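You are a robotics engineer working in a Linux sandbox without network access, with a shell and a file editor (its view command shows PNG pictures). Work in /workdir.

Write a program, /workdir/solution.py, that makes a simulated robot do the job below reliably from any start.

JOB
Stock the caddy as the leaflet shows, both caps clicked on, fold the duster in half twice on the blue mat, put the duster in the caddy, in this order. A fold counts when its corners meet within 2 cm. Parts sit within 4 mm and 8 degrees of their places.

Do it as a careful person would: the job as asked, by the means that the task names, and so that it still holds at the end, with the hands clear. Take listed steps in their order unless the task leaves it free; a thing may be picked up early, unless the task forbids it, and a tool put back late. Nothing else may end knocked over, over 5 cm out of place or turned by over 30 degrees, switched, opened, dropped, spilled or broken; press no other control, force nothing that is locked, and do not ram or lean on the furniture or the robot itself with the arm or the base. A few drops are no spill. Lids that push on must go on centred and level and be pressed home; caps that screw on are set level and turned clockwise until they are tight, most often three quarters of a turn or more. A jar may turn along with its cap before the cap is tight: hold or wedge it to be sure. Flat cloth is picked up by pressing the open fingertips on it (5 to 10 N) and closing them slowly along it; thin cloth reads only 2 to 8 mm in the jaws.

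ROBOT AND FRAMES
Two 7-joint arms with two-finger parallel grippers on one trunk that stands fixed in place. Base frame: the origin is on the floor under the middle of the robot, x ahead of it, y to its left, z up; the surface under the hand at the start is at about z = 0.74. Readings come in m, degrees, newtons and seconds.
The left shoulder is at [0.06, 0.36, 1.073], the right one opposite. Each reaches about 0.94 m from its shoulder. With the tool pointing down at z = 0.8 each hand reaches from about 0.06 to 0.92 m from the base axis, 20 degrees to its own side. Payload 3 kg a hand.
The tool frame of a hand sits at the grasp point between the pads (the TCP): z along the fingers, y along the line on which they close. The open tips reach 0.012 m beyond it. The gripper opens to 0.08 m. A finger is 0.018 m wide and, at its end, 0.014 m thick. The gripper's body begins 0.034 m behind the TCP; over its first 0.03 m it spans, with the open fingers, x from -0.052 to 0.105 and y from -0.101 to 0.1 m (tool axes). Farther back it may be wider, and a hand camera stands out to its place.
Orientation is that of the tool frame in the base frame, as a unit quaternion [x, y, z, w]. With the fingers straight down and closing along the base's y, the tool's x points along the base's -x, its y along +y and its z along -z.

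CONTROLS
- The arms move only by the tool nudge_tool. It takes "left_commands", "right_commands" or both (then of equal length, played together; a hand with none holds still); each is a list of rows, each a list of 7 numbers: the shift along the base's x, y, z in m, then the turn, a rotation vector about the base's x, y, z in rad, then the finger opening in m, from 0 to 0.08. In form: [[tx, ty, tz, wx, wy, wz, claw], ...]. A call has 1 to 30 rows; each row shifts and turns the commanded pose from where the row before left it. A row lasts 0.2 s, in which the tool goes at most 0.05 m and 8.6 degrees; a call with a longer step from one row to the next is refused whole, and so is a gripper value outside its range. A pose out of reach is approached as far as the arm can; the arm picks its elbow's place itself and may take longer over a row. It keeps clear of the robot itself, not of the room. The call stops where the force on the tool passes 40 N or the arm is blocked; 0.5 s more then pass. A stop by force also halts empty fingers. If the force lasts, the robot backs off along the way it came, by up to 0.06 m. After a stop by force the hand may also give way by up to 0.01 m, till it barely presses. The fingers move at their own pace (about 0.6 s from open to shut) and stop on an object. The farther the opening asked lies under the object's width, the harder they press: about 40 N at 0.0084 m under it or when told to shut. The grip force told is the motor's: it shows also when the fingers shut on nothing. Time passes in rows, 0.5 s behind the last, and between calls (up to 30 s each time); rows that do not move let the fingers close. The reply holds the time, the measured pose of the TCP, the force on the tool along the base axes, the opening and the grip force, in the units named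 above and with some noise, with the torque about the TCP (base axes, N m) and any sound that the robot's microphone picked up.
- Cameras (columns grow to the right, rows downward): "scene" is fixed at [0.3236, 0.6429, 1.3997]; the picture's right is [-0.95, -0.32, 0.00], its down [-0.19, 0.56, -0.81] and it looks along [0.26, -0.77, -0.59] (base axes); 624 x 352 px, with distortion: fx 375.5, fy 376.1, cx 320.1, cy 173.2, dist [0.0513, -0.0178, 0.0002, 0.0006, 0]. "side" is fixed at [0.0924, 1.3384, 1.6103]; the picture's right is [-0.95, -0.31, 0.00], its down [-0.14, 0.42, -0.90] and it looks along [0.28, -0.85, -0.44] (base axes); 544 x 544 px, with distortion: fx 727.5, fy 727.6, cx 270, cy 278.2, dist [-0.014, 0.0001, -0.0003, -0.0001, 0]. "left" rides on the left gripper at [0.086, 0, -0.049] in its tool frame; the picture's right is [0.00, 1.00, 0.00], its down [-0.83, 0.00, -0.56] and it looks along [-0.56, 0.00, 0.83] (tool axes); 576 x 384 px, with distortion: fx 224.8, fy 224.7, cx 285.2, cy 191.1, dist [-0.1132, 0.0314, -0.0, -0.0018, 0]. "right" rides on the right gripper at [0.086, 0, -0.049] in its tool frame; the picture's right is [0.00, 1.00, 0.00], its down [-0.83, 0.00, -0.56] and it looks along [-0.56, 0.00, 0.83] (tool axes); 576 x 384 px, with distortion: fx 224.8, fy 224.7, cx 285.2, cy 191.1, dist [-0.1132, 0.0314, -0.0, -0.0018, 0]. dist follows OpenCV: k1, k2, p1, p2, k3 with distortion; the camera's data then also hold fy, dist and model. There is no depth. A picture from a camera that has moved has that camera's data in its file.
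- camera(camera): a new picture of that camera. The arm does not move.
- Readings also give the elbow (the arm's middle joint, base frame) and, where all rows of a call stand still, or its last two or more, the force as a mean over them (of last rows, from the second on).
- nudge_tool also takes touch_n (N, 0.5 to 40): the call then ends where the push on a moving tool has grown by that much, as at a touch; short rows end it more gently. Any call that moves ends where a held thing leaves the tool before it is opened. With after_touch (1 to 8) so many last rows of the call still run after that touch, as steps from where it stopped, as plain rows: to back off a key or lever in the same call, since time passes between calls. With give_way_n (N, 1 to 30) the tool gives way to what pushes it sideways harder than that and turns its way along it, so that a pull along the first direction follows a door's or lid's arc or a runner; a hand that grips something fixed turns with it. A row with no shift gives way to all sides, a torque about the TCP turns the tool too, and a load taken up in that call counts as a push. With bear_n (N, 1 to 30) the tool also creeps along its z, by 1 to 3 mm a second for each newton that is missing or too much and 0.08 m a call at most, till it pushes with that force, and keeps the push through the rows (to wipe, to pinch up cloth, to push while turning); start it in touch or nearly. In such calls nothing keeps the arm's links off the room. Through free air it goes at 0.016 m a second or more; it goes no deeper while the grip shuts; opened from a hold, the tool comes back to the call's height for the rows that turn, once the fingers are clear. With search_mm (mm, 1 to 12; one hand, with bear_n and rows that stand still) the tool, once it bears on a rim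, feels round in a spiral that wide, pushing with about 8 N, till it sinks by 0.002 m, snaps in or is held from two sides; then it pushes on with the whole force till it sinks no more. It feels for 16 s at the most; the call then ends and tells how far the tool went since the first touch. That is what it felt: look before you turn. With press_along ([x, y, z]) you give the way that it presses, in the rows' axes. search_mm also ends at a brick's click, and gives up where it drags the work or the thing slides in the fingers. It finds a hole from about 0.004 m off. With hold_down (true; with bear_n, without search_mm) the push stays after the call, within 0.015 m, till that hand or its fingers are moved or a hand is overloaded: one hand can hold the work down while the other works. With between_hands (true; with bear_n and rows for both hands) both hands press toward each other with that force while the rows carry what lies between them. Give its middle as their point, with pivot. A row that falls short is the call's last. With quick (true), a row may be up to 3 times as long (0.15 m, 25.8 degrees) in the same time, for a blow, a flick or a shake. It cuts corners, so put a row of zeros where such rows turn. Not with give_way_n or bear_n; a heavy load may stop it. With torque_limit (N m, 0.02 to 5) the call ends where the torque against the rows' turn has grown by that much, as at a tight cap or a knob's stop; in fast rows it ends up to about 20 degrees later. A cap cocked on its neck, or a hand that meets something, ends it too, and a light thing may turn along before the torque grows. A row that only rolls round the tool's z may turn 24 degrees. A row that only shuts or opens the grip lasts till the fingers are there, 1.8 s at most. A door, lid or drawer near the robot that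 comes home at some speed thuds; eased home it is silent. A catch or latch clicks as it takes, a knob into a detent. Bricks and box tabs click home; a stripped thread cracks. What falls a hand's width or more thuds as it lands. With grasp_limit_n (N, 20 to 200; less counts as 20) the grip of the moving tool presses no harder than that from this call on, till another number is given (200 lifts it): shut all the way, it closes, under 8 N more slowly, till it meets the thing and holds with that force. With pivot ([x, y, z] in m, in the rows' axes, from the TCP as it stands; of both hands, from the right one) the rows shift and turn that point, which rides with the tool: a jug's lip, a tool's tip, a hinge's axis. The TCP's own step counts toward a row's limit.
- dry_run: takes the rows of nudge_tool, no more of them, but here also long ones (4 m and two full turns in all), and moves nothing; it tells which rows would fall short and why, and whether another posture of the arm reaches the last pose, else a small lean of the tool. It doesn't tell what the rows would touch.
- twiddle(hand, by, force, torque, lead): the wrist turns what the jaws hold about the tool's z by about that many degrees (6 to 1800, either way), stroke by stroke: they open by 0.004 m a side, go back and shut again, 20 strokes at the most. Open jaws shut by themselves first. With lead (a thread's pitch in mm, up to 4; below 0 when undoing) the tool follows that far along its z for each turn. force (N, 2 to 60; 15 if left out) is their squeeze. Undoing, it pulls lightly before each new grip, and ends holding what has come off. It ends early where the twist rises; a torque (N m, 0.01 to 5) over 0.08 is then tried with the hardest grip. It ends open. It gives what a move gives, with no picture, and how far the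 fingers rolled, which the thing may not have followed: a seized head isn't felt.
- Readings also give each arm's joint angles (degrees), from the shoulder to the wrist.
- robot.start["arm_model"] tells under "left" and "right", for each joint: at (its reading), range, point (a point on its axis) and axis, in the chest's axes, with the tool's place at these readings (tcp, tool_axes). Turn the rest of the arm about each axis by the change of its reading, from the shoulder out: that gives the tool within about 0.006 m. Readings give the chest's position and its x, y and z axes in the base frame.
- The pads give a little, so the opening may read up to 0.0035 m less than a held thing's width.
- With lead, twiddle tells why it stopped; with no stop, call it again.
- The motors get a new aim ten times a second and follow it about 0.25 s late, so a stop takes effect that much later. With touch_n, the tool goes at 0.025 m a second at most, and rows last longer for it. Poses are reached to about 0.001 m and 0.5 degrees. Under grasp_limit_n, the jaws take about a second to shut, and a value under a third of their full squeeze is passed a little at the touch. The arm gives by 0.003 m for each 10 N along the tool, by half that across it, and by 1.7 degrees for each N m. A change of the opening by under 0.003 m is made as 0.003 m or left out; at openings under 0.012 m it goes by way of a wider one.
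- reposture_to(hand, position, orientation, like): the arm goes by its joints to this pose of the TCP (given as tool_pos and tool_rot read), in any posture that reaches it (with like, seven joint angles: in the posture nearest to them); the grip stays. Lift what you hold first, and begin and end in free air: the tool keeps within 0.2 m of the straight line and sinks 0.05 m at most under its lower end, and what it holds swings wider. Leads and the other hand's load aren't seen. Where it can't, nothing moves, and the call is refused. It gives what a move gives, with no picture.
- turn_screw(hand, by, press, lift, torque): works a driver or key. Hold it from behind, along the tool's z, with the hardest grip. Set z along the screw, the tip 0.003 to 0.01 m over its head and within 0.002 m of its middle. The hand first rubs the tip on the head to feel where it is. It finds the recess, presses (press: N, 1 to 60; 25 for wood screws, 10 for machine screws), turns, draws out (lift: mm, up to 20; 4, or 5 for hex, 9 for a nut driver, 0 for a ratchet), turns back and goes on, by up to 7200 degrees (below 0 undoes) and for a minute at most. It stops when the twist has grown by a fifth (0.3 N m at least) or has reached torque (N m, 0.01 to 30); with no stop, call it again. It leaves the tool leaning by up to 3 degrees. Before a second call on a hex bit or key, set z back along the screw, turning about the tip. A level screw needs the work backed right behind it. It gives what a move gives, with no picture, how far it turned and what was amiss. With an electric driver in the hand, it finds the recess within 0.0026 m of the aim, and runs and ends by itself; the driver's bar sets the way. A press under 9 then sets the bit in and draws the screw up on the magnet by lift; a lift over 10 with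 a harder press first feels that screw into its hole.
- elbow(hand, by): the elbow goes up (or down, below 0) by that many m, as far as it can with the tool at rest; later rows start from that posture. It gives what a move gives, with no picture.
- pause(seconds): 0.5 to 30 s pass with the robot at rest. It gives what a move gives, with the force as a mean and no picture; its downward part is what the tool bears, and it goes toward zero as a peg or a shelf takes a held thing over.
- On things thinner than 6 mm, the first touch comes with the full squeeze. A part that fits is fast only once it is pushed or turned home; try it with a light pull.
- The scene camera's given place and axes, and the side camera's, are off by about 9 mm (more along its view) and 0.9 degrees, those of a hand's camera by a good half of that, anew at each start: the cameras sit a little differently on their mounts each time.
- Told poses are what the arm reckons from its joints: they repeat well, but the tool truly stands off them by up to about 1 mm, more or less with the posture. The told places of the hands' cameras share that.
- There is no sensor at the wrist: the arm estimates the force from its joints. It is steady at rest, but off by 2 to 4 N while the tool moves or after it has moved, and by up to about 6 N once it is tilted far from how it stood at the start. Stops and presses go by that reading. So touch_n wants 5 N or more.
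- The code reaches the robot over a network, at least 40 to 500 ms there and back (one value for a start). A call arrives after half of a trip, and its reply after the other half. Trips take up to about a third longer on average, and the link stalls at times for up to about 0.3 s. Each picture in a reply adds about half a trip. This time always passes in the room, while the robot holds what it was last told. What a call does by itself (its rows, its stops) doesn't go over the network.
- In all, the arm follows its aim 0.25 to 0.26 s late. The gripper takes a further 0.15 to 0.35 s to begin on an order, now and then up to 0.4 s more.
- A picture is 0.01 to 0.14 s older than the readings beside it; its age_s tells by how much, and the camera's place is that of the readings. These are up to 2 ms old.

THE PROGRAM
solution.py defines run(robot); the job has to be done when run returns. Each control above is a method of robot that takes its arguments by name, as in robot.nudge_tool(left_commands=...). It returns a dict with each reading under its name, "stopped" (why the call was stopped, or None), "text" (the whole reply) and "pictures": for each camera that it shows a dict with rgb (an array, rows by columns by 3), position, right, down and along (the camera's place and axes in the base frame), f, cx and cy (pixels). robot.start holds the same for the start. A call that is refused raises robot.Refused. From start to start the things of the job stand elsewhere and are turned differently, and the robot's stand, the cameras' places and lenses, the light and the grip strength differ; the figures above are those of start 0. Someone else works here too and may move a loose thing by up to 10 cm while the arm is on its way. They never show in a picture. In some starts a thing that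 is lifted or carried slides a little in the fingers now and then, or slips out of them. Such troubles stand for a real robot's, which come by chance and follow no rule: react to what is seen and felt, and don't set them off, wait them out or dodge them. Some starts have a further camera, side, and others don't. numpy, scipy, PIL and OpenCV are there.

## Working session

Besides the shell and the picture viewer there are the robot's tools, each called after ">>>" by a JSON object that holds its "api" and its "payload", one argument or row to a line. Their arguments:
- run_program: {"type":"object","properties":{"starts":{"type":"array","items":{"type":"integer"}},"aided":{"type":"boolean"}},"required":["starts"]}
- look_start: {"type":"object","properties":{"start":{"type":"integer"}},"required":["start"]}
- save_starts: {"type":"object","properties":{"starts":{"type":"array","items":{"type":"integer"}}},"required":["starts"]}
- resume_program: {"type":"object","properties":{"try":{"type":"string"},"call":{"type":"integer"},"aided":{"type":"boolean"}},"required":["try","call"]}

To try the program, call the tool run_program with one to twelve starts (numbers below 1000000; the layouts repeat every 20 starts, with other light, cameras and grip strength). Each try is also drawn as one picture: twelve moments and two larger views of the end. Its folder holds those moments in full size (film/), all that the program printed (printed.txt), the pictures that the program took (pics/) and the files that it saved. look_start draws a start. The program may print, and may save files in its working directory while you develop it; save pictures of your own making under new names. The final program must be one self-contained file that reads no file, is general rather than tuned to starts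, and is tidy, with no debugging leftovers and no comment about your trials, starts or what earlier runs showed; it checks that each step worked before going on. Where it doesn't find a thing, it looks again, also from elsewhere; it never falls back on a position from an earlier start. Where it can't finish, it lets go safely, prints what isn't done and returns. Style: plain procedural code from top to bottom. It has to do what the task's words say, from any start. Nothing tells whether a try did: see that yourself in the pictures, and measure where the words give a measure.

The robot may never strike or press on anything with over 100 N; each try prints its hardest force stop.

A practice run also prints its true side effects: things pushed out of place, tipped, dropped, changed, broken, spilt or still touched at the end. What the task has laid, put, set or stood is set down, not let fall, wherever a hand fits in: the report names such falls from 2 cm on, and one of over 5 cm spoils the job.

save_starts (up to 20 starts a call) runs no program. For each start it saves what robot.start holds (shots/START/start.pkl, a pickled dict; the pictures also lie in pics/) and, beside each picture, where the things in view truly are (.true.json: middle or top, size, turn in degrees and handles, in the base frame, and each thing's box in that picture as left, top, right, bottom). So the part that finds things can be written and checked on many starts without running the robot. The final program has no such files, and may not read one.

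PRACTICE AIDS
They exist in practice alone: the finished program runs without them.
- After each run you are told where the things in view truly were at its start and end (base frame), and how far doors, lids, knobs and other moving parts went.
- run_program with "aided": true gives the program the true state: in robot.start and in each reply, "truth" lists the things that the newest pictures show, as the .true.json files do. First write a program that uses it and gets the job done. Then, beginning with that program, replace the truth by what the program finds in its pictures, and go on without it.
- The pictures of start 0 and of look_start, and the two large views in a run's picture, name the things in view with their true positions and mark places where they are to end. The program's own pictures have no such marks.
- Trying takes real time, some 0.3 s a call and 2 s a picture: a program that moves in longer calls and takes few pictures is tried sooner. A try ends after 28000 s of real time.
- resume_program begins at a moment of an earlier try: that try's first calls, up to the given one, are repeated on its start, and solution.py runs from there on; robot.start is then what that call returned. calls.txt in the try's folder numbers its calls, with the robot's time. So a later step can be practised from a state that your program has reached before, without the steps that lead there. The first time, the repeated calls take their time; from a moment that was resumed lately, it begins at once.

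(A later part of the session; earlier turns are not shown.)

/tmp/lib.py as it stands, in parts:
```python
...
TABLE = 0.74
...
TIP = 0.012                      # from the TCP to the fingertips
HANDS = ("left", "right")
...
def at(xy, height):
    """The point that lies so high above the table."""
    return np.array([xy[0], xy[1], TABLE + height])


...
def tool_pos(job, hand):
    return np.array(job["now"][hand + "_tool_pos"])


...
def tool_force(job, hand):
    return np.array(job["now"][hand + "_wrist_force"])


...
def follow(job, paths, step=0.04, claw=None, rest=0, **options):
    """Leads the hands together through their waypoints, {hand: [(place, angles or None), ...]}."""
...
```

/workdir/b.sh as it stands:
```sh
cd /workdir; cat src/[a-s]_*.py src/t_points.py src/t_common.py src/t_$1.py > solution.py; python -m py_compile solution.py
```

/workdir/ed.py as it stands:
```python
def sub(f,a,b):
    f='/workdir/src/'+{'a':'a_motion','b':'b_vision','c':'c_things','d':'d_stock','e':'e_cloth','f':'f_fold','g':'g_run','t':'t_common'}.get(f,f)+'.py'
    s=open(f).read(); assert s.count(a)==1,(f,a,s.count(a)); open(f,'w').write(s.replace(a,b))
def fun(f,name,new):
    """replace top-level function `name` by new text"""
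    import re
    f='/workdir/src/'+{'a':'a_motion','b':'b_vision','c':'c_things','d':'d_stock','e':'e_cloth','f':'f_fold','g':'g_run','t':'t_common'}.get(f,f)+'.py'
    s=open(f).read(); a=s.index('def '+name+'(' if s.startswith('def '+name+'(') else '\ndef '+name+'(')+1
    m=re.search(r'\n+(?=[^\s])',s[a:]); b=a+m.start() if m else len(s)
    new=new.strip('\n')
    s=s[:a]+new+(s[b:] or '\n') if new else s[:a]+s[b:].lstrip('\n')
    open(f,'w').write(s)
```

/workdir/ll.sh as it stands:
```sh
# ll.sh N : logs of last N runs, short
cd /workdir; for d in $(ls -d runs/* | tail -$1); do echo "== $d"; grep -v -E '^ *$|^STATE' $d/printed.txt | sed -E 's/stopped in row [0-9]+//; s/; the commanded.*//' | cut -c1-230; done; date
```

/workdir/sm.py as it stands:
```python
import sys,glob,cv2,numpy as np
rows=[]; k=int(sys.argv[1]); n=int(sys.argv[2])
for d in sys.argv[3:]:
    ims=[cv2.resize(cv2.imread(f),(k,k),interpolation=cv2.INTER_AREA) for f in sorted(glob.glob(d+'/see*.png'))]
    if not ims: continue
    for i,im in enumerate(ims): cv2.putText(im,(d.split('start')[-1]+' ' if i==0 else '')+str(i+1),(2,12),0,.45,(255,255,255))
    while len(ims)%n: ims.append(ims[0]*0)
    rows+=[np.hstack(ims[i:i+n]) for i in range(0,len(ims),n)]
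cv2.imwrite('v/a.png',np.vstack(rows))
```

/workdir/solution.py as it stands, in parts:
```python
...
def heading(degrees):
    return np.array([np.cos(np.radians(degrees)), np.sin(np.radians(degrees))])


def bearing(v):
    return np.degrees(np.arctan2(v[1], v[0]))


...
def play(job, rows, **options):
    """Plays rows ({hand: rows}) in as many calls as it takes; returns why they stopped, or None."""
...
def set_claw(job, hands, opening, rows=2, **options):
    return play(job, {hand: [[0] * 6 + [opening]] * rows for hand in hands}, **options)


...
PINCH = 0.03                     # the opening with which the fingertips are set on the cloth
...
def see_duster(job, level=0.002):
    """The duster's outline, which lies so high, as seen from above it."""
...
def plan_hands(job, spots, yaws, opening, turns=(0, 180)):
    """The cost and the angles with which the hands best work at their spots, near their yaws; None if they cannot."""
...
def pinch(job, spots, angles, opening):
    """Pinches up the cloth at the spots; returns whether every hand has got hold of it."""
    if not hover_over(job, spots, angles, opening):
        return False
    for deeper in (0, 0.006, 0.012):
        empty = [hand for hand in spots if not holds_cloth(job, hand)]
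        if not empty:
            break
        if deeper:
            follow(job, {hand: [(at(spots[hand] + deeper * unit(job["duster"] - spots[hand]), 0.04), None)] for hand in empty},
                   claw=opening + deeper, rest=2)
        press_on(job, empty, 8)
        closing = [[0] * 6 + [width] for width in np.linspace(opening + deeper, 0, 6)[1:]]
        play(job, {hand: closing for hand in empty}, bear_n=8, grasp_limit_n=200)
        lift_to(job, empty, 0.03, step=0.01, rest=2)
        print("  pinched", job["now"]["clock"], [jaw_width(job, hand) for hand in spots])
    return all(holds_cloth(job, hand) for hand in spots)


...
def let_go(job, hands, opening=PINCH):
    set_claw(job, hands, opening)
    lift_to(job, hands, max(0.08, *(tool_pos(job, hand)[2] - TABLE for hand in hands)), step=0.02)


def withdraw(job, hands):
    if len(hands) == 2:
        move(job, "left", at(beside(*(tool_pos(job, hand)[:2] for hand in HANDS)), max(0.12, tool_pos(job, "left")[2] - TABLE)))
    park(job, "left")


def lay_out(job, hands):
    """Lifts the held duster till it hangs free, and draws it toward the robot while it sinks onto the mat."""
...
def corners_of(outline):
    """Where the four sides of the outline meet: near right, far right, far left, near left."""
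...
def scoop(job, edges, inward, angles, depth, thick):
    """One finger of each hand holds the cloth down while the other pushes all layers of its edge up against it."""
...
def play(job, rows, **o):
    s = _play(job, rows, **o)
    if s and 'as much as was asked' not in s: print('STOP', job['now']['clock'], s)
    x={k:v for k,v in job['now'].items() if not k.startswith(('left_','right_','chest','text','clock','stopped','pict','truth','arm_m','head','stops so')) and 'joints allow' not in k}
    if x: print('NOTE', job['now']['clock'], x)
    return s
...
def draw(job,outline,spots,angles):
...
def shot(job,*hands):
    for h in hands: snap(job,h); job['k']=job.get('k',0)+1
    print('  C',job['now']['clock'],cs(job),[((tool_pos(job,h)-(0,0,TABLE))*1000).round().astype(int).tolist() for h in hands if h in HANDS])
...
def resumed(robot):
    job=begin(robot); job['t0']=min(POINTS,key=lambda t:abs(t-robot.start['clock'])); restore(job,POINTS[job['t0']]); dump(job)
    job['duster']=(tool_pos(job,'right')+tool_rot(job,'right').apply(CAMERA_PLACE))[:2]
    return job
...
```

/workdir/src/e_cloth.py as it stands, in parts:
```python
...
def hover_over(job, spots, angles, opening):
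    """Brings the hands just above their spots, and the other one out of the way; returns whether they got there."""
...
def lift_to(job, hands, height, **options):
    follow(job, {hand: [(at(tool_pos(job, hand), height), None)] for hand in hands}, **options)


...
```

View /workdir/v/a.png

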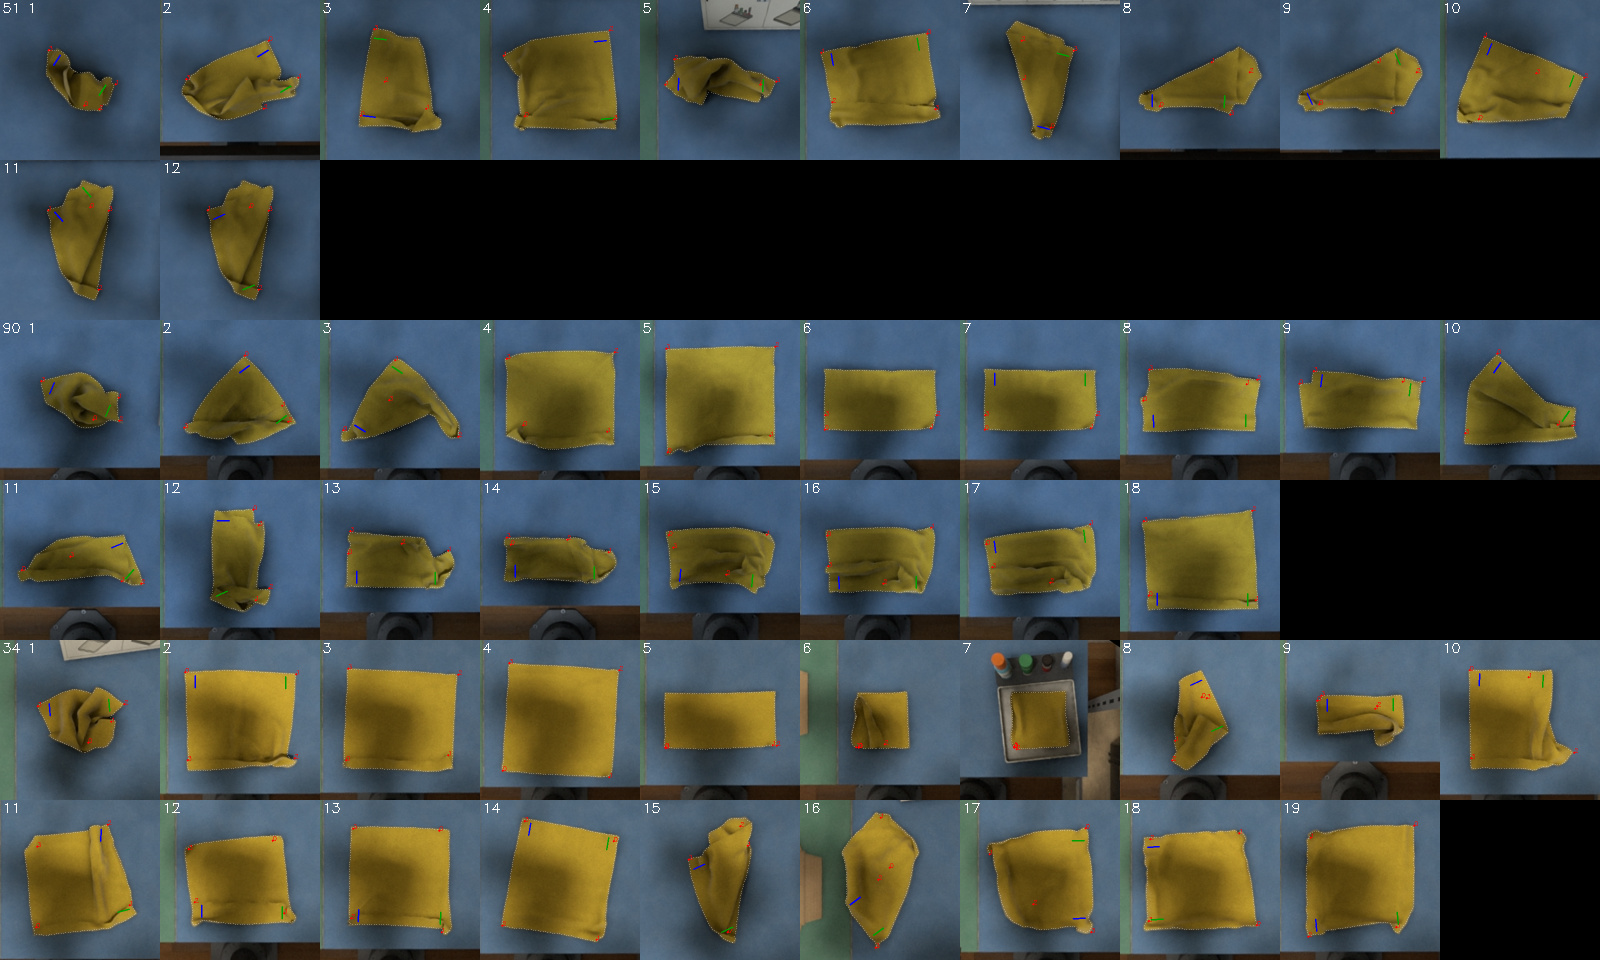

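```bash
cd /workdir && grep -n -B3 -A3 '40 N' runs/052_start38/printed.txt | cut -c1-150 | head -50; awk '$2>615 && $2<640' runs/052_start38/calls.txt; ls runs/052_start38; grep -E 'STOP|pinched' runs/052_start51/printed.txt | cut -c1-70 | head -24
```

```text
97-  spread? [276. 227. 263. 247.] [ 8. 10.  3.  7.] [ 1.  9. 16. 19.]
98- pairs [0.92, 0.48, 0.22] [0.7, 0.76]
99- grip {'left': ([0.648, -0.093], [-171.0, 0.0, 0.0]), 'right': ([0.425, -0.13], [9.0, 10.0, 0.0])}
100:STOP 628.5 stopped in row 5 (right hand): the force on the tool passed its limit at 40 N (the readings are from after the stop); the commanded pos
101:STOP 631.4 stopped in row 5 (right hand): the force on the tool passed its limit at 40 N (the readings are from after the stop); the commanded pos
102-  pinched 633.0 [0.0024, 0.0021]
103-  stretched 0.225 [0.0024, 0.0021] [np.float64(-1.0), np.float64(1.1)]
104-SEE 8 661.7 0.87 0.762 (646 110 1) (604 -136 22) (430 -163 15) (428 108 3) Q [[406 -169] [652 -157] [648 105] [404 110]] [247. 262. 245. 278.] []
--
118-  spread? [250. 261. 233. 272.] [5. 6. 3. 2.] [ 5. 39.  8.  3.]
119- pairs [0.38, 0.27, 0.23] [0.38]
120- grip {'left': ([0.428, 0.086], [-90.0, 0.0, 0.0]), 'right': ([0.429, -0.13], [90.0, 0.0, 0.0])}
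121:STOP 795.4 stopped in row 5 (right hand): the force on the tool passed its limit at 40 N (the readings are from after the stop); the commanded pos
122-  pinched 801.9 [0.0024, 0.0024]
123-  stretched 0.215 [0.0024, 0.0024] [np.float64(-1.2), np.float64(0.5)]
124-SEE 11 829.5 0.86 0.767 (642 120 1) (612 -130 23) (399 -164 1) (401 78 2) Q [[425 -168] [661 -152] [646 113] [402 105]] [236. 265. 244. 274.] []
--
132-  spread? [259. 271. 233. 270.] [ 1.  2.  1. -4.] [14.  4. 38.  5.]
133- pairs [0.81, 0.52, 0.4] [0.8]
134- grip {'left': ([0.441, 0.065], [-95.0, 0.0, 0.0]), 'right': ([0.423, -0.141], [85.0, 0.0, 0.0])}
135:STOP 907.1 stopped in row 5 (right hand): the force on the tool passed its limit at 40 N (the readings are from after the stop); the commanded pos
136-  pinched 908.8 [0.0014, 0.0021]
137-  stretched 0.213 [0.0014, 0.0021] [np.float64(-1.3), np.float64(2.7)]
138-FAILED the duster does not lie flat
233 615.3 s nudge_tool
234 616.6 s nudge_tool
235 621.7 s nudge_tool
236 624.1 s nudge_tool
237 626.5 s nudge_tool
238 628.5 s nudge_tool
239 631.4 s nudge_tool
240 633.0 s nudge_tool
241 638.5 s nudge_tool
calls.txt
film
film.png
pics
printed.txt
see01.npz
see01.png
see02.npz
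see02.png
see03.npz
see03.png
see04.npz
see04.png
see05.npz
see05.png
see06.npz
see06.png
see07.npz
see07.png
see08.npz
see08.png
see09.npz
see09.png
see10.npz
see10.png
see11.npz
see11.png
see12.npz
see12.png
solution.py
  pinched 206.2 [0.0038, 0.0049]
STOP 262.4 stopped in row 3 (right hand): the force on the tool passed
  pinched 264.3 [0.0018, 0.0038]
  pinched 324.0 [0.0, 0.0024]
  pinched 333.8 [0.0021, 0.0024]
STOP 386.8 stopped in row 5 (right hand): the force on the tool passed
STOP 389.0 stopped in row 3 (right hand): the force on the tool passed
  pinched 390.9 [0.0028, 0.0018]
STOP 397.0 stopped in row 22 (right hand): the arm was blocked (forear
STOP 400.2 stopped in row 8 (right hand): the arm was blocked (forearm
STOP 402.1 stopped in row 3 (right hand): the arm was blocked (forearm
STOP 403.9 stopped in row 3 (right hand): the arm was blocked (forearm
STOP 439.3 stopped in row 3 (right hand): the held thing left the tool
  pinched 441.2 [0.0, 0.0028]
  pinched 450.9 [0.0018, 0.0028]
  pinched 501.7 [0.0066, 0.0018]
STOP 506.4 stopped in row 4 (left hand): the held thing left the tool;
  pinched 555.6 [0.0032, 0.0]
  pinched 565.1 [0.0032, 0.0042]
  pinched 620.0 [0.0035, 0.0046]
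STOP 668.2 stopped in row 4 (left hand): the held thing left the tool;
  pinched 669.6 [0.0042, 0.0018]
STOP 715.6 stopped in row 5 (right hand): the force on the tool passed
  pinched 725.0 [0.0077, 0.0]
```

```bash
cd /workdir
cat > mk.py <<'E'
# mk.py 'python lines' : builds solution.py with these globals in front of src/t_x.py
import sys,subprocess
open('src/t_y.py','w').write('\n'+sys.argv[1]+'\n'+open('src/t_x.py').read()); subprocess.run('sh b.sh y',shell=True)
E
python - <<'E'
from ed import *
sub('e','''        play(job, {hand: closing for hand in empty}, bear_n=8, grasp_limit_n=200)
''','''        if play(job, {hand: closing for hand in empty}, bear_n=8, grasp_limit_n=200):
            set_claw(job, empty, 0)
''')
E
cat > src/t_x.py <<'E'
def run(robot):
    job=resumed(robot)
    o=see_duster(job)
    for side in SIDES:
        c=corners_of(o); r,l=(c[1],c[2]) if side=='far' else (c[0],c[3])
        way=bearing(l-r); u=heading(way); n=heading(way+90)*(1 if side=='far' else -1)
        if V==1: a,b,yl,yr=.023,.013,way-90,way-90
        if V==2: a,b=.021,.021; yl=bearing(n-u)+90; yr=bearing(n+u)+90
        spots={'left':l-a*u+b*n,'right':r+a*u+b*n} if V<3 else {'left':l-.016*u,'right':r+.016*u}
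        if V==3: yl,yr=way+180,way
        plan=plan_hands(job,spots,{'left':yl,'right':yr},PINCH); print(plan)
        if plan is None: continue
        draw(job,o,spots,plan[1])
        ok=pinch(job,spots,plan[1],PINCH) if V<3 else scoop(job,spots,n,plan[1],.022,.0014)
        if ok: lay_out(job,list(spots)); shot(job,'right')
        let_go(job,spots); withdraw(job,spots); o=see_duster(job)
    print(' '*2500)
E
python mk.py "V=1;SIDES=['far','far','near']"
```

```text
(no output)
```

>>> {"api": "resume_program", "payload": {
  "try": "031_start32",
  "call": 172,
  "aided": true
}}

```text
start 32: the program ran to its end; ended at 495 s after 58 calls; force stops 3, the hardest at 40 N; side effects: none; picture: runs/053_start32/film.png
truly, at the start (base frame, m): screen spray middle [0.782, -0.19, 0.788], turned 114.0 degrees; swab tube middle [0.744, -0.261, 0.775], turned 0.0 degrees; dusting brush middle [0.618, -0.209, 0.777], turned -145.0 degrees; key cleaner middle [0.692, -0.209, 0.78], turned -97.0 degrees; spray cap middle [0.57, -0.254, 0.753], turned 174.0 degrees; tube cap middle [0.556, -0.19, 0.748], turned 156.0 degrees; duster middle [0.58, -0.037, 0.766], its own corners [[0.546, -0.063, 0.741], [0.614, -0.098, 0.741], [0.587, -0.128, 0.741], [0.601, 0.038, 0.741]], 16% lying open; blue mat top [0.747, -0.158, 0.74], turned -90.0 degrees; caddy top [0.542, -0.386, 0.744], turned -90.0 degrees; caddy middle [0.574, -0.386, 0.752], turned -90.0 degrees; postal box lid flap middle [0.602, 0.3, 0.741], turned to 0.0 degrees (shut 90.0, open 0.0); keyboard middle [0.29, -0.708, 1.044], turned 180.0 degrees; postal box left lid wing middle [0.714, 0.394, 0.741], turned to 0.0 degrees (shut 90.0, open 0.0); postal box lid middle [0.602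, 0.397, 0.741], turned to 0.0 degrees (shut 90.0, open 0.0)
truly, at the end (base frame, m): screen spray middle [0.667, -0.32, 0.792], turned 112.0 degrees; swab tube middle [0.667, -0.37, 0.779], turned 61.0 degrees; dusting brush middle [0.666, -0.415, 0.781], turned -15.0 degrees; key cleaner middle [0.666, -0.457, 0.784], turned -67.0 degrees; spray cap middle [0.667, -0.32, 0.831], turned -177.0 degrees; tube cap middle [0.667, -0.37, 0.815], turned -17.0 degrees; duster middle [0.663, -0.036, 0.752], its own corners [[0.603, -0.175, 0.755], [0.78, -0.105, 0.741], [0.69, 0.028, 0.741], [0.62, 0.077, 0.741]], 45% lying open; blue mat top [0.747, -0.158, 0.74], turned -90.0 degrees; caddy top [0.542, -0.386, 0.744], turned -90.0 degrees; postal box right lid wing middle [0.49, 0.394, 0.741], turned to 0.0 degrees (shut 90.0, open 0.0); postal box right back ear middle [0.48, 0.5, 0.741], turned to 0.0 degrees (shut 90.0, open 0.0); postal box lid middle [0.602, 0.397, 0.741], turned to 0.0 degrees (shut 90.0, open 0.0); postal box back wall middle [0.602, 0.499, 0.741], turned to -0.0 degrees (shut 90.0, open 0.0); postal box right side middle [0.48, 0.607, 0.741], turned to 0.0 degrees (shut 90.0, open 0.0); postal box lid flap middle [0.602, 0.3, 0.741], turned to 0.0 degrees (shut 90.0, open 0.0); postal box middle [0.602, 0.607, 0.741], turned 180.0 degrees
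truly, parts that move: postal box lid flap turns from 90 (shut) to 0 (open) degrees: 0 at the start, 0 to 0 on the way, 0 at the end; postal box left lid wing turns from 90 (shut) to 0 (open) degrees: 0 at the start, 0 to 0 on the way, 0 at the end; postal box lid turns from 90 (shut) to 0 (open) degrees: 0 at the start, 0 to 0 on the way, 0 at the end; postal box right lid wing turns from 90 (shut) to 0 (open) degrees: 0 at the start, 0 to 0 on the way, 0 at the end; postal box right back ear turns from 90 (shut) to 0 (open) degrees: 0 at the start, 0 to 0 on the way, 0 at the end; postal box back wall turns from 90 (shut) to 0 (open) degrees: -0 at the start, -0 to -0 on the way, -0 at the end; postal box right side turns from 90 (shut) to 0 (open) degrees: 0 at the start, 0 to 0 on the way, 0 at the end; postal box left back ear turns from 90 (shut) to 0 (open) degrees: 0 at the start, 0 to 0 on the way, 0 at the end
```

```bash
cd /workdir && python mk.py "V=2;SIDES=['far','far','near']"
```

```text
(no output)
```

>>> {"api": "resume_program", "payload": {
  "try": "031_start32",
  "call": 172,
  "aided": true
}}

```text
start 32: the program ran to its end; ended at 567 s after 78 calls; force stops 0; side effects: none; picture: runs/054_start32/film.png
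truly, at the start (base frame, m): screen spray middle [0.782, -0.19, 0.788], turned 114.0 degrees; swab tube middle [0.744, -0.261, 0.775], turned 0.0 degrees; dusting brush middle [0.618, -0.209, 0.777], turned -145.0 degrees; key cleaner middle [0.692, -0.209, 0.78], turned -97.0 degrees; spray cap middle [0.57, -0.254, 0.753], turned 174.0 degrees; tube cap middle [0.556, -0.19, 0.748], turned 156.0 degrees; duster middle [0.58, -0.037, 0.766], its own corners [[0.546, -0.063, 0.741], [0.614, -0.098, 0.741], [0.587, -0.128, 0.741], [0.601, 0.038, 0.741]], 16% lying open; blue mat top [0.747, -0.158, 0.74], turned -90.0 degrees; caddy top [0.542, -0.386, 0.744], turned -90.0 degrees; caddy middle [0.574, -0.386, 0.752], turned -90.0 degrees; postal box lid flap middle [0.602, 0.3, 0.741], turned to 0.0 degrees (shut 90.0, open 0.0); keyboard middle [0.29, -0.708, 1.044], turned 180.0 degrees; postal box left lid wing middle [0.714, 0.394, 0.741], turned to 0.0 degrees (shut 90.0, open 0.0); postal box lid middle [0.602, 0.397, 0.741], turned to 0.0 degrees (shut 90.0, open 0.0)
truly, at the end (base frame, m): screen spray middle [0.667, -0.32, 0.792], turned 112.0 degrees; swab tube middle [0.667, -0.37, 0.779], turned 61.0 degrees; dusting brush middle [0.666, -0.415, 0.781], turned -15.0 degrees; key cleaner middle [0.666, -0.457, 0.784], turned -67.0 degrees; spray cap middle [0.667, -0.32, 0.831], turned -177.0 degrees; tube cap middle [0.667, -0.37, 0.815], turned -17.0 degrees; duster middle [0.573, 0.015, 0.742], its own corners [[0.453, -0.114, 0.747], [0.693, -0.123, 0.741], [0.714, 0.146, 0.741], [0.455, 0.137, 0.765]], 96% lying open; blue mat top [0.747, -0.158, 0.74], turned -90.0 degrees; caddy top [0.542, -0.386, 0.744], turned -90.0 degrees; postal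 box right lid wing middle [0.49, 0.394, 0.741], turned to 0.0 degrees (shut 90.0, open 0.0); postal box right back ear middle [0.48, 0.5, 0.741], turned to 0.0 degrees (shut 90.0, open 0.0); postal box lid middle [0.602, 0.397, 0.741], turned to 0.0 degrees (shut 90.0, open 0.0); postal box back wall middle [0.602, 0.499, 0.741], turned to -0.0 degrees (shut 90.0, open 0.0); postal box right side middle [0.48, 0.607, 0.741], turned to 0.0 degrees (shut 90.0, open 0.0); postal box lid flap middle [0.602, 0.3, 0.741], turned to 0.0 degrees (shut 90.0, open 0.0); postal box middle [0.602, 0.607, 0.741], turned 180.0 degrees
truly, parts that move: postal box lid flap turns from 90 (shut) to 0 (open) degrees: 0 at the start, 0 to 0 on the way, 0 at the end; postal box left lid wing turns from 90 (shut) to 0 (open) degrees: 0 at the start, 0 to 0 on the way, 0 at the end; postal box lid turns from 90 (shut) to 0 (open) degrees: 0 at the start, 0 to 0 on the way, 0 at the end; postal box right lid wing turns from 90 (shut) to 0 (open) degrees: 0 at the start, 0 to 0 on the way, 0 at the end; postal box right back ear turns from 90 (shut) to 0 (open) degrees: 0 at the start, 0 to 0 on the way, 0 at the end; postal box back wall turns from 90 (shut) to 0 (open) degrees: -0 at the start, -0 to -0 on the way, -0 at the end; postal box right side turns from 90 (shut) to 0 (open) degrees: 0 at the start, 0 to 0 on the way, 0 at the end; postal box left back ear turns from 90 (shut) to 0 (open) degrees: 0 at the start, 0 to 0 on the way, 0 at the end
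```

```bash
cd /workdir && python mk.py "V=3;SIDES=['far','far','near']"
```

```text
(no output)
```

>>> {"api": "resume_program", "payload": {
  "try": "031_start32",
  "call": 172,
  "aided": true
}}

```text
start 32: the program ran to its end; ended at 506 s after 52 calls; force stops 0; side effects: none; picture: runs/055_start32/film.png
truly, at the start (base frame, m): screen spray middle [0.782, -0.19, 0.788], turned 114.0 degrees; swab tube middle [0.744, -0.261, 0.775], turned 0.0 degrees; dusting brush middle [0.618, -0.209, 0.777], turned -145.0 degrees; key cleaner middle [0.692, -0.209, 0.78], turned -97.0 degrees; spray cap middle [0.57, -0.254, 0.753], turned 174.0 degrees; tube cap middle [0.556, -0.19, 0.748], turned 156.0 degrees; duster middle [0.58, -0.037, 0.766], its own corners [[0.546, -0.063, 0.741], [0.614, -0.098, 0.741], [0.587, -0.128, 0.741], [0.601, 0.038, 0.741]], 16% lying open; blue mat top [0.747, -0.158, 0.74], turned -90.0 degrees; caddy top [0.542, -0.386, 0.744], turned -90.0 degrees; caddy middle [0.574, -0.386, 0.752], turned -90.0 degrees; postal box lid flap middle [0.602, 0.3, 0.741], turned to 0.0 degrees (shut 90.0, open 0.0); keyboard middle [0.29, -0.708, 1.044], turned 180.0 degrees; postal box left lid wing middle [0.714, 0.394, 0.741], turned to 0.0 degrees (shut 90.0, open 0.0); postal box lid middle [0.602, 0.397, 0.741], turned to 0.0 degrees (shut 90.0, open 0.0)
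truly, at the end (base frame, m): screen spray middle [0.667, -0.32, 0.792], turned 112.0 degrees; swab tube middle [0.667, -0.37, 0.779], turned 61.0 degrees; dusting brush middle [0.666, -0.415, 0.781], turned -15.0 degrees; key cleaner middle [0.666, -0.457, 0.784], turned -67.0 degrees; spray cap middle [0.667, -0.32, 0.831], turned -177.0 degrees; tube cap middle [0.667, -0.37, 0.815], turned -17.0 degrees; duster middle [0.594, 0.012, 0.742], its own corners [[0.721, -0.131, 0.748], [0.453, -0.114, 0.749], [0.462, 0.156, 0.742], [0.733, 0.142, 0.741]], 99% lying open; blue mat top [0.747, -0.158, 0.74], turned -90.0 degrees; caddy top [0.542, -0.386, 0.744], turned -90.0 degrees; postal box right lid wing middle [0.49, 0.394, 0.741], turned to 0.0 degrees (shut 90.0, open 0.0); postal box right back ear middle [0.48, 0.5, 0.741], turned to 0.0 degrees (shut 90.0, open 0.0); postal box lid middle [0.602, 0.397, 0.741], turned to 0.0 degrees (shut 90.0, open 0.0); postal box back wall middle [0.602, 0.499, 0.741], turned to -0.0 degrees (shut 90.0, open 0.0); postal box right side middle [0.48, 0.607, 0.741], turned to 0.0 degrees (shut 90.0, open 0.0); postal box lid flap middle [0.602, 0.3, 0.741], turned to 0.0 degrees (shut 90.0, open 0.0); postal box middle [0.602, 0.607, 0.741], turned 180.0 degrees
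truly, parts that move: postal box lid flap turns from 90 (shut) to 0 (open) degrees: 0 at the start, 0 to 0 on the way, 0 at the end; postal box left lid wing turns from 90 (shut) to 0 (open) degrees: 0 at the start, 0 to 0 on the way, 0 at the end; postal box lid turns from 90 (shut) to 0 (open) degrees: 0 at the start, 0 to 0 on the way, 0 at the end; postal box right lid wing turns from 90 (shut) to 0 (open) degrees: 0 at the start, 0 to 0 on the way, 0 at the end; postal box right back ear turns from 90 (shut) to 0 (open) degrees: 0 at the start, 0 to 0 on the way, 0 at the end; postal box back wall turns from 90 (shut) to 0 (open) degrees: -0 at the start, -0 to -0 on the way, -0 at the end; postal box right side turns from 90 (shut) to 0 (open) degrees: 0 at the start, 0 to 0 on the way, 0 at the end; postal box left back ear turns from 90 (shut) to 0 (open) degrees: 0 at the start, 0 to 0 on the way, 0 at the end
```

```bash
cd /workdir && sh ll.sh 3; python sm.py 260 4 $(ls -d runs/* | tail -3)
```

```text
== runs/053_start32
SEE 1 369.7 0.96 0.755 (438 -113 15) (704 -115 1) (704 158 1) (451 154 1) Q [[435 -118] [708 -112] [706 161] [447 155]] [274. 273. 258. 273.] []
(np.float64(0.29555656911048556), {'left': array([0.57996248, 0.        , 0.        ]), 'right': array([0.57996248, 0.        , 0.        ])})
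 grip {'left': ([0.693, 0.137], [1.0, 0.0, 0.0]), 'right': ([0.695, -0.089], [1.0, 0.0, 0.0])}
STOP 396.4  (right hand): the held thing left the tool
  pinched 396.4 [0.0, 0.0]
  pinched 409.5 [0.007, 0.0072]
STOP 414.3  (left hand): the held thing left the tool
  stretched 0.233 [0.0, 0.0] [np.float64(0.3), np.float64(1.4)]
  C 421.3 (605 -161 20) (780 -105 1) (690 28 1) (619 80 1) [[474, -94, 27]]
SEE 2 439.1 0.44 0.778 (605 -161 20) (780 -105 1) (690 28 1) (619 80 1) Q [[626 -197] [763 -104] [733 11] [581 193]] [165. 118. 238. 392.] [88]
None
(np.float64(0.0636787907272111), {'left': array([6.56133007, 0.        , 0.        ]), 'right': array([6.56133007, 0.        , 0.        ])})
 grip {'left': ([0.597, 0.172], [7.0, 0.0, 0.0]), 'right': ([0.636, -0.172], [7.0, 0.0, 0.0])}
STOP 459.8  (left hand): the force on the tool passed its limit at 40 N (the readings are from after the stop)
  pinched 462.6 [0.0, 0.0018]
STOP 468.0  (left hand): the force on the tool passed its limit at 40 N (the readings are from after the stop)
  pinched 470.7 [0.0, 0.0018]
STOP 476.3  (left hand): the force on the tool passed its limit at 40 N (the readings are from after the stop)
  pinched 479.4 [0.0, 0.0018]
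SEE 3 494.9 0.45 0.779 (603 -175 15) (780 -105 1) (690 28 1) (620 77 1) Q [[627 -205] [761 -105] [735 2] [580 207]] [167. 110. 257. 415.] [85]
== runs/054_start32
SEE 1 369.7 0.96 0.755 (438 -113 15) (704 -115 1) (704 158 1) (451 154 1) Q [[435 -118] [708 -112] [706 161] [447 155]] [274. 273. 258. 273.] []
(np.float64(2.0213124926270107), {'left': array([-44.42003752,   0.        ,   0.        ]), 'right': array([45.57996248,  0.        ,  0.        ])})
 grip {'left': ([0.685, 0.139], [-44.0, 0.0, 0.0]), 'right': ([0.687, -0.091], [46.0, 0.0, 0.0])}
  pinched 395.1 [0.0, 0.0022]
STOP 408.1  (left hand): the held thing left the tool
  pinched 408.1 [0.0, 0.0022]
  pinched 420.6 [0.0019, 0.0022]
  stretched 0.221 [0.0019, 0.0022] [np.float64(-1.6), np.float64(1.4)]
  C 432.5 (691 -123 1) (484 -104 9) (501 119 3) (696 152 1) [[474, -89, 28]]
SEE 2 445.5 0.83 0.764 (691 -123 1) (483 -107 12) (508 145 3) (696 152 1) Q [[460 -107] [693 -126] [702 152] [474 155]] [234. 278. 228. 262.] []
(np.float64(2.021432504394241), {'left': array([-46.75452285,   0.        ,   0.        ]), 'right': array([43.24547715,  0.        ,  0.        ])})
 grip {'left': ([0.68, 0.132], [-47.0, 0.0, 0.0]), 'right': ([0.673, -0.104], [43.0, 0.0, 0.0])}
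  pinched 470.1 [0.0022, 0.0]
  pinched 478.3 [0.0022, 0.0022]
  stretched 0.234 [0.0022, 0.0018] [np.float64(-2.8), np.float64(3.6)]
  C 490.0 (493 -97 9) (729 -58 1) (678 207 1) (487 150 9) [[475, -96, 28]]
SEE 3 503.0 0.96 0.765 (479 -100 23) (729 -58 1) (678 207 1) (435 137 25) Q [[465 -108] [736 -63] [681 209] [416 150]] [275. 277. 272. 263.] []
(np.float64(0.14218519007782626), {'left': array([55.7643281,  0.       ,  0.       ]), 'right': array([145.7643281,   0.       ,   0.       ])})
 grip {'left': ([0.441, 0.133], [56.0, 0.0, 0.0]), 'right': ([0.482, -0.084], [146.0, 0.0, 0.0])}
  pinched 530.9 [0.0026, 0.0]
  pinched 540.1 [0.0027, 0.0019]
  stretched 0.212 [0.0026, 0.0019] [np.float64(-4.3), np.float64(2.8)]
  C 552.7 (462 -106 16) (693 -123 1) (714 146 1) (475 128 43) [[474, -84, 28]]
SEE 4 566.5 0.96 0.765 (453 -114 7) (693 -123 1) (714 146 1) (455 137 25) Q [[445 -118] [704 -126] [716 147] [437 156]] [260. 273. 279. 275.] []
== runs/055_start32
SEE 1 369.6 0.96 0.755 (438 -113 15) (704 -115 1) (704 158 1) (451 154 1) Q [[435 -118] [708 -112] [706 161] [447 155]] [274. 273. 258. 273.] []
(np.float64(0.024711942024661086), {'left': array([-89.42003752,   0.        ,   0.        ]), 'right': array([90.57996248,  0.        ,  0.        ])})
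 grip {'left': ([0.706, 0.145], [-89.0, 0.0, 0.0]), 'right': ([0.708, -0.096], [91.0, 0.0, 0.0])}
  scooped [0.0014, 0.0019]
  stretched 0.239 [0.0014, 0.0019] [np.float64(-0.9), np.float64(-1.5)]
  C 405.8 (717 -141 1) (474 -112 11) (482 150 12) (731 133 1) [[474, -98, 27]]
SEE 2 417.8 0.98 0.751 (717 -141 1) (461 -111 11) (467 151 3) (731 133 1) Q [[454 -119] [719 -143] [739 133] [466 149]] [266. 276. 273. 268.] []
(np.float64(0.02541671033844216), {'left': array([-94.09916945,   0.        ,   0.        ]), 'right': array([85.90083055,  0.        ,  0.        ])})
 grip {'left': ([0.738, 0.117], [-94.0, 0.0, 0.0]), 'right': ([0.72, -0.127], [86.0, 0.0, 0.0])}
STOP 443.0  (left hand): the held thing left the tool
  scooped [0.0, 0.0019]
SEE 3 455.6 0.97 0.751 (717 -141 8) (462 -107 11) (475 158 2) (741 125 1) Q [[454 -115] [720 -142] [740 128] [475 159]] [268. 271. 267. 274.] []
(np.float64(0.014425703366662873), {'left': array([-94.30518886,   0.        ,   0.        ]), 'right': array([85.69481114,  0.        ,  0.        ])})
 grip {'left': ([0.474, 0.143], [-94.0, 0.0, 0.0]), 'right': ([0.455, -0.099], [86.0, 0.0, 0.0])}
  scooped [0.0019, 0.0019]
  stretched 0.24 [0.0019, 0.0019] [np.float64(-1.0), np.float64(0.9)]
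  C 493.7 (721 -131 8) (474 -101 32) (474 154 25) (733 142 1) [[474, -99, 28]]
SEE 4 505.7 0.99 0.749 (721 -131 8) (453 -114 9) (462 156 2) (733 142 1) Q [[454 -116] [726 -131] [734 144] [464 153]] [273. 275. 270. 270.] []
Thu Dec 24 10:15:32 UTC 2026
```

View /workdir/v/a.png

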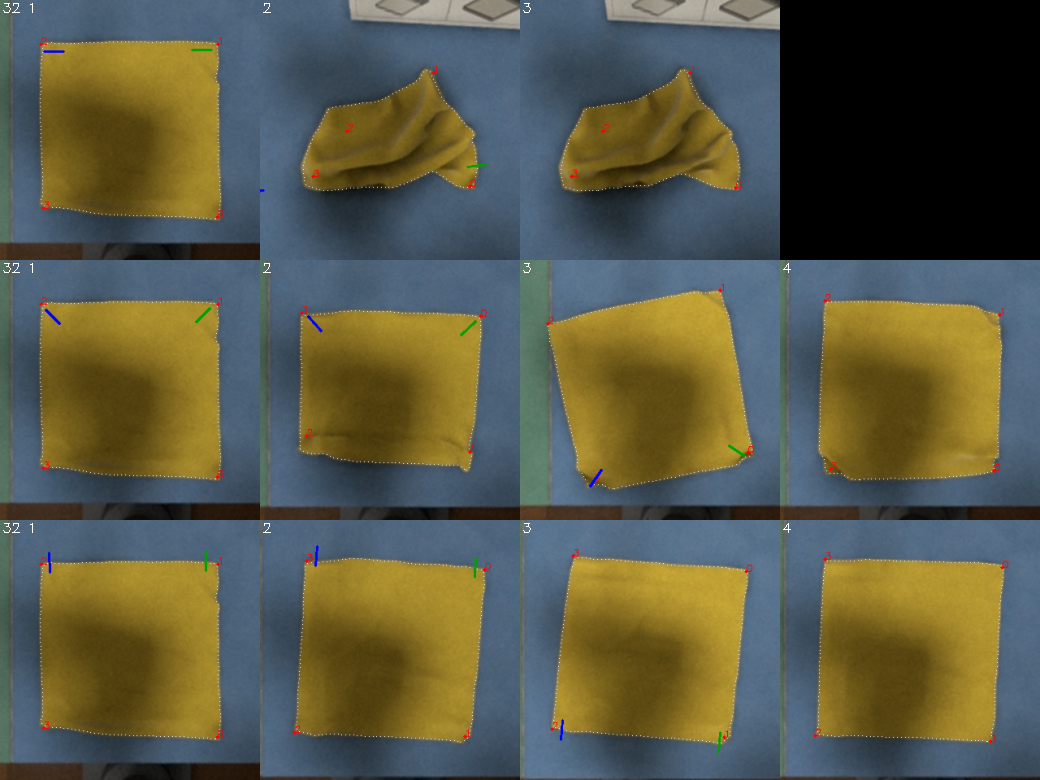

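```bash
cd /workdir
awk '$2>452 && $2<472' runs/053_start32/calls.txt; grep '40 N' runs/053_start32/printed.txt | cut -c1-50
cat > src/t_x.py <<'E'
def run(robot):
    job=resumed(robot)
    def st(tag): print(tag,job['now']['clock'],[(round(1000*(tool_pos(job,h)[2]-TABLE),1),tool_force(job,h).round().tolist(),round(job['now'][h+'_ft_torque'][1],2)) for h in HANDS],(job['now']['stopped'] or '')[:28])
    for spots,yl,yr in (({'left':np.array([.597,.18]),'right':np.array([.636,-.09])},7,7),({'left':np.array([.48,.12]),'right':np.array([.425,-.15])},-90,90)):
        plan=plan_hands(job,spots,{'left':yl,'right':yr},PINCH)
        hover_over(job,spots,plan[1],PINCH); st('hover')
        follow(job, {hand: [(at(tool_pos(job, hand), TIP + 0.001), None)] for hand in HANDS}, step=0.005, touch_n=6); st('touch')
        play(job, {hand: [[0] * 6 + [PINCH]] * 5 for hand in HANDS}, bear_n=8); st('bear')
        play(job, {hand: [[0] * 6 + [PINCH]] * 5 for hand in HANDS}, bear_n=8); st('bear')
        lift_to(job,HANDS,.02,rest=2); st('up')
        for z in (.016,.014,.013,.012,.011,.010):
            lift_to(job,HANDS,z,rest=3); st('z')
        lift_to(job,HANDS,.08); withdraw(job,HANDS)
    print(' '*2500)
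E
python mk.py ""
```

```text
205 452.9 s nudge_tool
206 455.0 s nudge_tool
207 456.8 s nudge_tool
208 458.3 s nudge_tool
209 459.8 s nudge_tool
210 461.2 s nudge_tool
211 462.6 s nudge_tool
212 463.8 s nudge_tool
213 465.5 s nudge_tool
214 467.1 s nudge_tool
215 468.0 s nudge_tool
216 469.4 s nudge_tool
217 470.7 s nudge_tool
218 471.9 s nudge_tool
STOP 459.8 stopped in row 4 (left hand): the force
STOP 468.0 stopped in row 1 (left hand): the force
STOP 476.3 stopped in row 1 (left hand): the force
```

>>> {"api": "resume_program", "payload": {
  "try": "031_start32",
  "call": 172,
  "aided": true
}}

```text
start 32: the program ran to its end; ended at 434 s after 34 calls; force stops 0; side effects: none; picture: runs/056_start32/film.png
truly, at the start (base frame, m): screen spray middle [0.782, -0.19, 0.788], turned 114.0 degrees; swab tube middle [0.744, -0.261, 0.775], turned 0.0 degrees; dusting brush middle [0.618, -0.209, 0.777], turned -145.0 degrees; key cleaner middle [0.692, -0.209, 0.78], turned -97.0 degrees; spray cap middle [0.57, -0.254, 0.753], turned 174.0 degrees; tube cap middle [0.556, -0.19, 0.748], turned 156.0 degrees; duster middle [0.58, -0.037, 0.766], its own corners [[0.546, -0.063, 0.741], [0.614, -0.098, 0.741], [0.587, -0.128, 0.741], [0.601, 0.038, 0.741]], 16% lying open; blue mat top [0.747, -0.158, 0.74], turned -90.0 degrees; caddy top [0.542, -0.386, 0.744], turned -90.0 degrees; caddy middle [0.574, -0.386, 0.752], turned -90.0 degrees; postal box lid flap middle [0.602, 0.3, 0.741], turned to 0.0 degrees (shut 90.0, open 0.0); keyboard middle [0.29, -0.708, 1.044], turned 180.0 degrees; postal box left lid wing middle [0.714, 0.394, 0.741], turned to 0.0 degrees (shut 90.0, open 0.0); postal box lid middle [0.602,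 0.397, 0.741], turned to 0.0 degrees (shut 90.0, open 0.0)
truly, at the end (base frame, m): screen spray middle [0.667, -0.32, 0.792], turned 112.0 degrees; swab tube middle [0.667, -0.37, 0.779], turned 61.0 degrees; dusting brush middle [0.666, -0.415, 0.781], turned -15.0 degrees; key cleaner middle [0.666, -0.457, 0.784], turned -67.0 degrees; spray cap middle [0.667, -0.32, 0.831], turned -177.0 degrees; tube cap middle [0.667, -0.37, 0.815], turned -17.0 degrees; duster middle [0.571, 0.021, 0.742], its own corners [[0.437, -0.111, 0.755], [0.704, -0.115, 0.741], [0.704, 0.158, 0.741], [0.458, 0.151, 0.741]], 96% lying open; blue mat top [0.747, -0.158, 0.74], turned -90.0 degrees; caddy top [0.542, -0.386, 0.744], turned -90.0 degrees; postal box right lid wing middle [0.49, 0.394, 0.741], turned to 0.0 degrees (shut 90.0, open 0.0); caddy middle [0.574, -0.386, 0.752], turned -90.0 degrees; postal box right back ear middle [0.48, 0.5, 0.741], turned to 0.0 degrees (shut 90.0, open 0.0); postal box lid middle [0.602, 0.397, 0.741], turned to 0.0 degrees (shut 90.0, open 0.0); postal box back wall middle [0.602, 0.499, 0.741], turned to -0.0 degrees (shut 90.0, open 0.0); postal box right side middle [0.48, 0.607, 0.741], turned to 0.0 degrees (shut 90.0, open 0.0); postal box lid flap middle [0.602, 0.3, 0.741], turned to 0.0 degrees (shut 90.0, open 0.0)
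truly, parts that move: postal box lid flap turns from 90 (shut) to 0 (open) degrees: 0 at the start, 0 to 0 on the way, 0 at the end; postal box left lid wing turns from 90 (shut) to 0 (open) degrees: 0 at the start, 0 to 0 on the way, 0 at the end; postal box lid turns from 90 (shut) to 0 (open) degrees: 0 at the start, 0 to 0 on the way, 0 at the end; postal box right lid wing turns from 90 (shut) to 0 (open) degrees: 0 at the start, 0 to 0 on the way, 0 at the end; postal box right back ear turns from 90 (shut) to 0 (open) degrees: 0 at the start, 0 to 0 on the way, 0 at the end; postal box back wall turns from 90 (shut) to 0 (open) degrees: -0 at the start, -0 to -0 on the way, -0 at the end; postal box right side turns from 90 (shut) to 0 (open) degrees: 0 at the start, 0 to 0 on the way, 0 at the end; postal box left back ear turns from 90 (shut) to 0 (open) degrees: 0 at the start, 0 to 0 on the way, 0 at the end
```

```bash
cd /workdir && sh ll.sh 1 | sed 's/np.float64//g'
```

```text
== runs/056_start32
hover 383.9 [((40.1), [-1.0, -2.0, 2.0], -0.1), ((40.2), [-2.0, -0.0, 1.0], -0.24)] 
touch 386.0 [((13.9), [0.0, 0.0, 1.0], 0.05), ((14.1), [0.0, -0.0, 2.0], 0.0)]  (left hand)
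bear 387.6 [((13.3), [-2.0, 1.0, 8.0], 0.06), ((13.6), [-2.0, -2.0, 7.0], 0.02)] 
bear 389.1 [((13.3), [-2.0, 1.0, 8.0], 0.07), ((13.6), [-3.0, -2.0, 10.0], 0.04)] 
up 390.3 [((16.2), [0.0, -0.0, -1.0], -0.08), ((16.3), [1.0, -1.0, 1.0], 0.0)] 
z 391.7 [((16.2), [0.0, -0.0, -1.0], -0.08), ((16.3), [1.0, -1.0, 1.0], 0.01)] 
z 393.0 [((14.5), [-0.0, 0.0, 0.0], -0.02), ((14.4), [0.0, -0.0, 1.0], -0.06)] 
z 394.4 [((13.7), [0.0, 0.0, 2.0], 0.0), ((14.0), [0.0, -1.0, 3.0], -0.04)] 
z 395.8 [((13.4), [-1.0, 1.0, 4.0], 0.0), ((13.9), [-1.0, -2.0, 7.0], -0.05)] 
z 397.1 [((13.2), [-2.0, 1.0, 9.0], 0.03), ((13.8), [-4.0, -3.0, 13.0], 0.02)] 
z 398.5 [((13.1), [-5.0, 2.0, 16.0], 0.06), ((13.7), [-7.0, -4.0, 21.0], 0.06)] 
hover 413.6 [((39.4), [-2.0, 0.0, 1.0], -0.01), ((40.1), [0.0, -0.0, 1.0], 0.04)] 
touch 415.3 [((23.3), [-1.0, 0.0, 4.0], -0.03), ((21.9), [-0.0, 0.0, -1.0], 0.04)]  (left hand)
bear 416.9 [((17.0), [-1.0, 0.0, 2.0], 0.01), ((12.2), [-3.0, -3.0, 12.0], -0.1)] 
bear 419.1 [((14.6), [-1.0, 1.0, 6.0], 0.1), ((12.2), [-3.0, -2.0, 9.0], -0.14)] 
up 420.2 [((17.5), [-2.0, 1.0, 1.0], -0.01), ((16.7), [-1.0, 0.0, -1.0], -0.14)] 
z 421.6 [((16.7), [-2.0, 1.0, 1.0], 0.01), ((16.7), [-0.0, -0.0, -1.0], -0.14)] 
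z 423.0 [((14.7), [-2.0, 1.0, 4.0], 0.09), ((13.6), [0.0, 0.0, 1.0], -0.06)] 
z 424.3 [((14.5), [-1.0, 2.0, 8.0], 0.11), ((12.8), [0.0, -0.0, 1.0], -0.09)] 
z 425.7 [((14.3), [-3.0, 3.0, 14.0], 0.22), ((12.9), [0.0, -0.0, 1.0], -0.09)] 
z 427.1 [((14.1), [-4.0, 5.0, 21.0], 0.32), ((12.3), [-1.0, -2.0, 5.0], -0.13)] 
z 428.4 [((13.9), [-6.0, 7.0, 31.0], 0.51), ((12.3), [-1.0, -3.0, 11.0], -0.09)] 
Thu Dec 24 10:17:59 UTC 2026
```

```bash
cd /workdir && grep -h 'scooped' runs/04[4-9]*/printed.txt runs/05*/printed.txt | tr -d '\n ' | sed 's/scooped//g'; echo; grep -h 'stretched' runs/052*/printed.txt | awk '{print $2}' | tr '\n' ' '; echo; cut -c1-160 runs/052_start24/printed.txt | grep -v '^ *$' | tail -32
```

```text
0.00340.00430.00370.00460.0040.00380.0051[0.0029][0.0046][0.0045][0.0086][0.0042][0.0][0.0034][0.003][0.0038][0.0089][0.0033][0.0111][0.0045][0.0019][0.0062][0.0022][0.0014,0.0019][0.0,0.0019][0.0019,0.0019]
0.144 0.153 334.0 0.203 0.224 0.217 0.212 0.221 789.1 0.086 0.195 0.168 0.196 0.177 0.22 0.196 0.211 0.194 0.197 0.188 0.239 0.217 0.137 0.186 0.22 0.201 0.24 0.209 0.223 0.238 1113.4 0.196 0.228 0.193 0.207 0.219 0.155 0.16 0.155 0.24 0.209 0.204 0.239 0.209 0.094 0.199 0.178 0.207 0.239 0.189 0.214 442.1 0.219 0.2 0.187 0.225 0.231 0.221 0.215 0.188 0.213 0.239 0.149 0.208 0.2 0.239 0.229 0.187 0.182 0.24 0.229 0.215 0.14 0.216 0.227 448.6 451.0 0.112 0.219 0.224 852.2 854.6 0.178 0.241 0.176 0.223 0.235 0.223 0.239 0.085 771.0 0.217 0.196 0.21 0.181 0.201 0.225 0.228 
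  search spray cap [ 0.2192 -0.2312  0.74  ] 0.3
  search spray cap [ 0.2189 -0.2312  0.74  ] 0.73
hover spray cap [ 39. -30.] [ 0.2193 -0.231   0.74  ] 0.37
  search spray cap [ 0.219 -0.231  0.74 ] 0.56
  search spray cap [ 0.219 -0.231  0.74 ] 0.28
  search spray cap [ 0.2188 -0.231   0.74  ] 0.7
hover spray cap [ 39. -30.] [ 0.2191 -0.2308  0.74  ] 0.36
  search spray cap [ 0.2193 -0.2313  0.74  ] 0.6
  search spray cap [ 0.2193 -0.2313  0.74  ] 0.3
  search spray cap [ 0.219  -0.2311  0.74  ] 0.73
hover spray cap [ 39. -30.] [ 0.2194 -0.2307  0.74  ] 0.33
  search spray cap [ 0.2192 -0.2311  0.74  ] 0.58
  search spray cap [ 0.2192 -0.2311  0.74  ] 0.29
  search spray cap [ 0.219  -0.2311  0.74  ] 0.72
hover spray cap [ 39. -30.] [ 0.2192 -0.231   0.74  ] 0.36
  search spray cap [ 0.2176 -0.2369  0.74  ] 0.59
  search spray cap [ 0.2176 -0.2369  0.74  ] 0.29
  search spray cap [ 0.2189 -0.2311  0.74  ] 0.7
hover spray cap [ 39. -30.] [ 0.2192 -0.2308  0.74  ] 0.34
  search spray cap [ 0.2191 -0.2309  0.74  ] 0.53
  search spray cap [ 0.2191 -0.2309  0.74  ] 0.27
  search spray cap [ 0.2189 -0.231   0.74  ] 0.69
hover spray cap [ 39. -30.] [ 0.2191 -0.2312  0.74  ] 0.37
  search spray cap [ 0.2191 -0.2311  0.74  ] 0.54
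  search spray cap [ 0.2191 -0.2311  0.74  ] 0.27
  search spray cap [ 0.2189 -0.231   0.74  ] 0.69
hover spray cap [ 39. -30.] [ 0.2193 -0.2312  0.74  ] 0.38
  search spray cap [ 0.2191 -0.2313  0.74  ] 0.6
  search spray cap [ 0.2191 -0.2313  0.74  ] 0.3
  search spray cap [ 0.219  -0.2312  0.74  ] 0.72
hover spray cap [ 39. -30.] [ 0.2192 -0.2309  0.74  ] 0.31
FAILED the spray cap is not in its place
```

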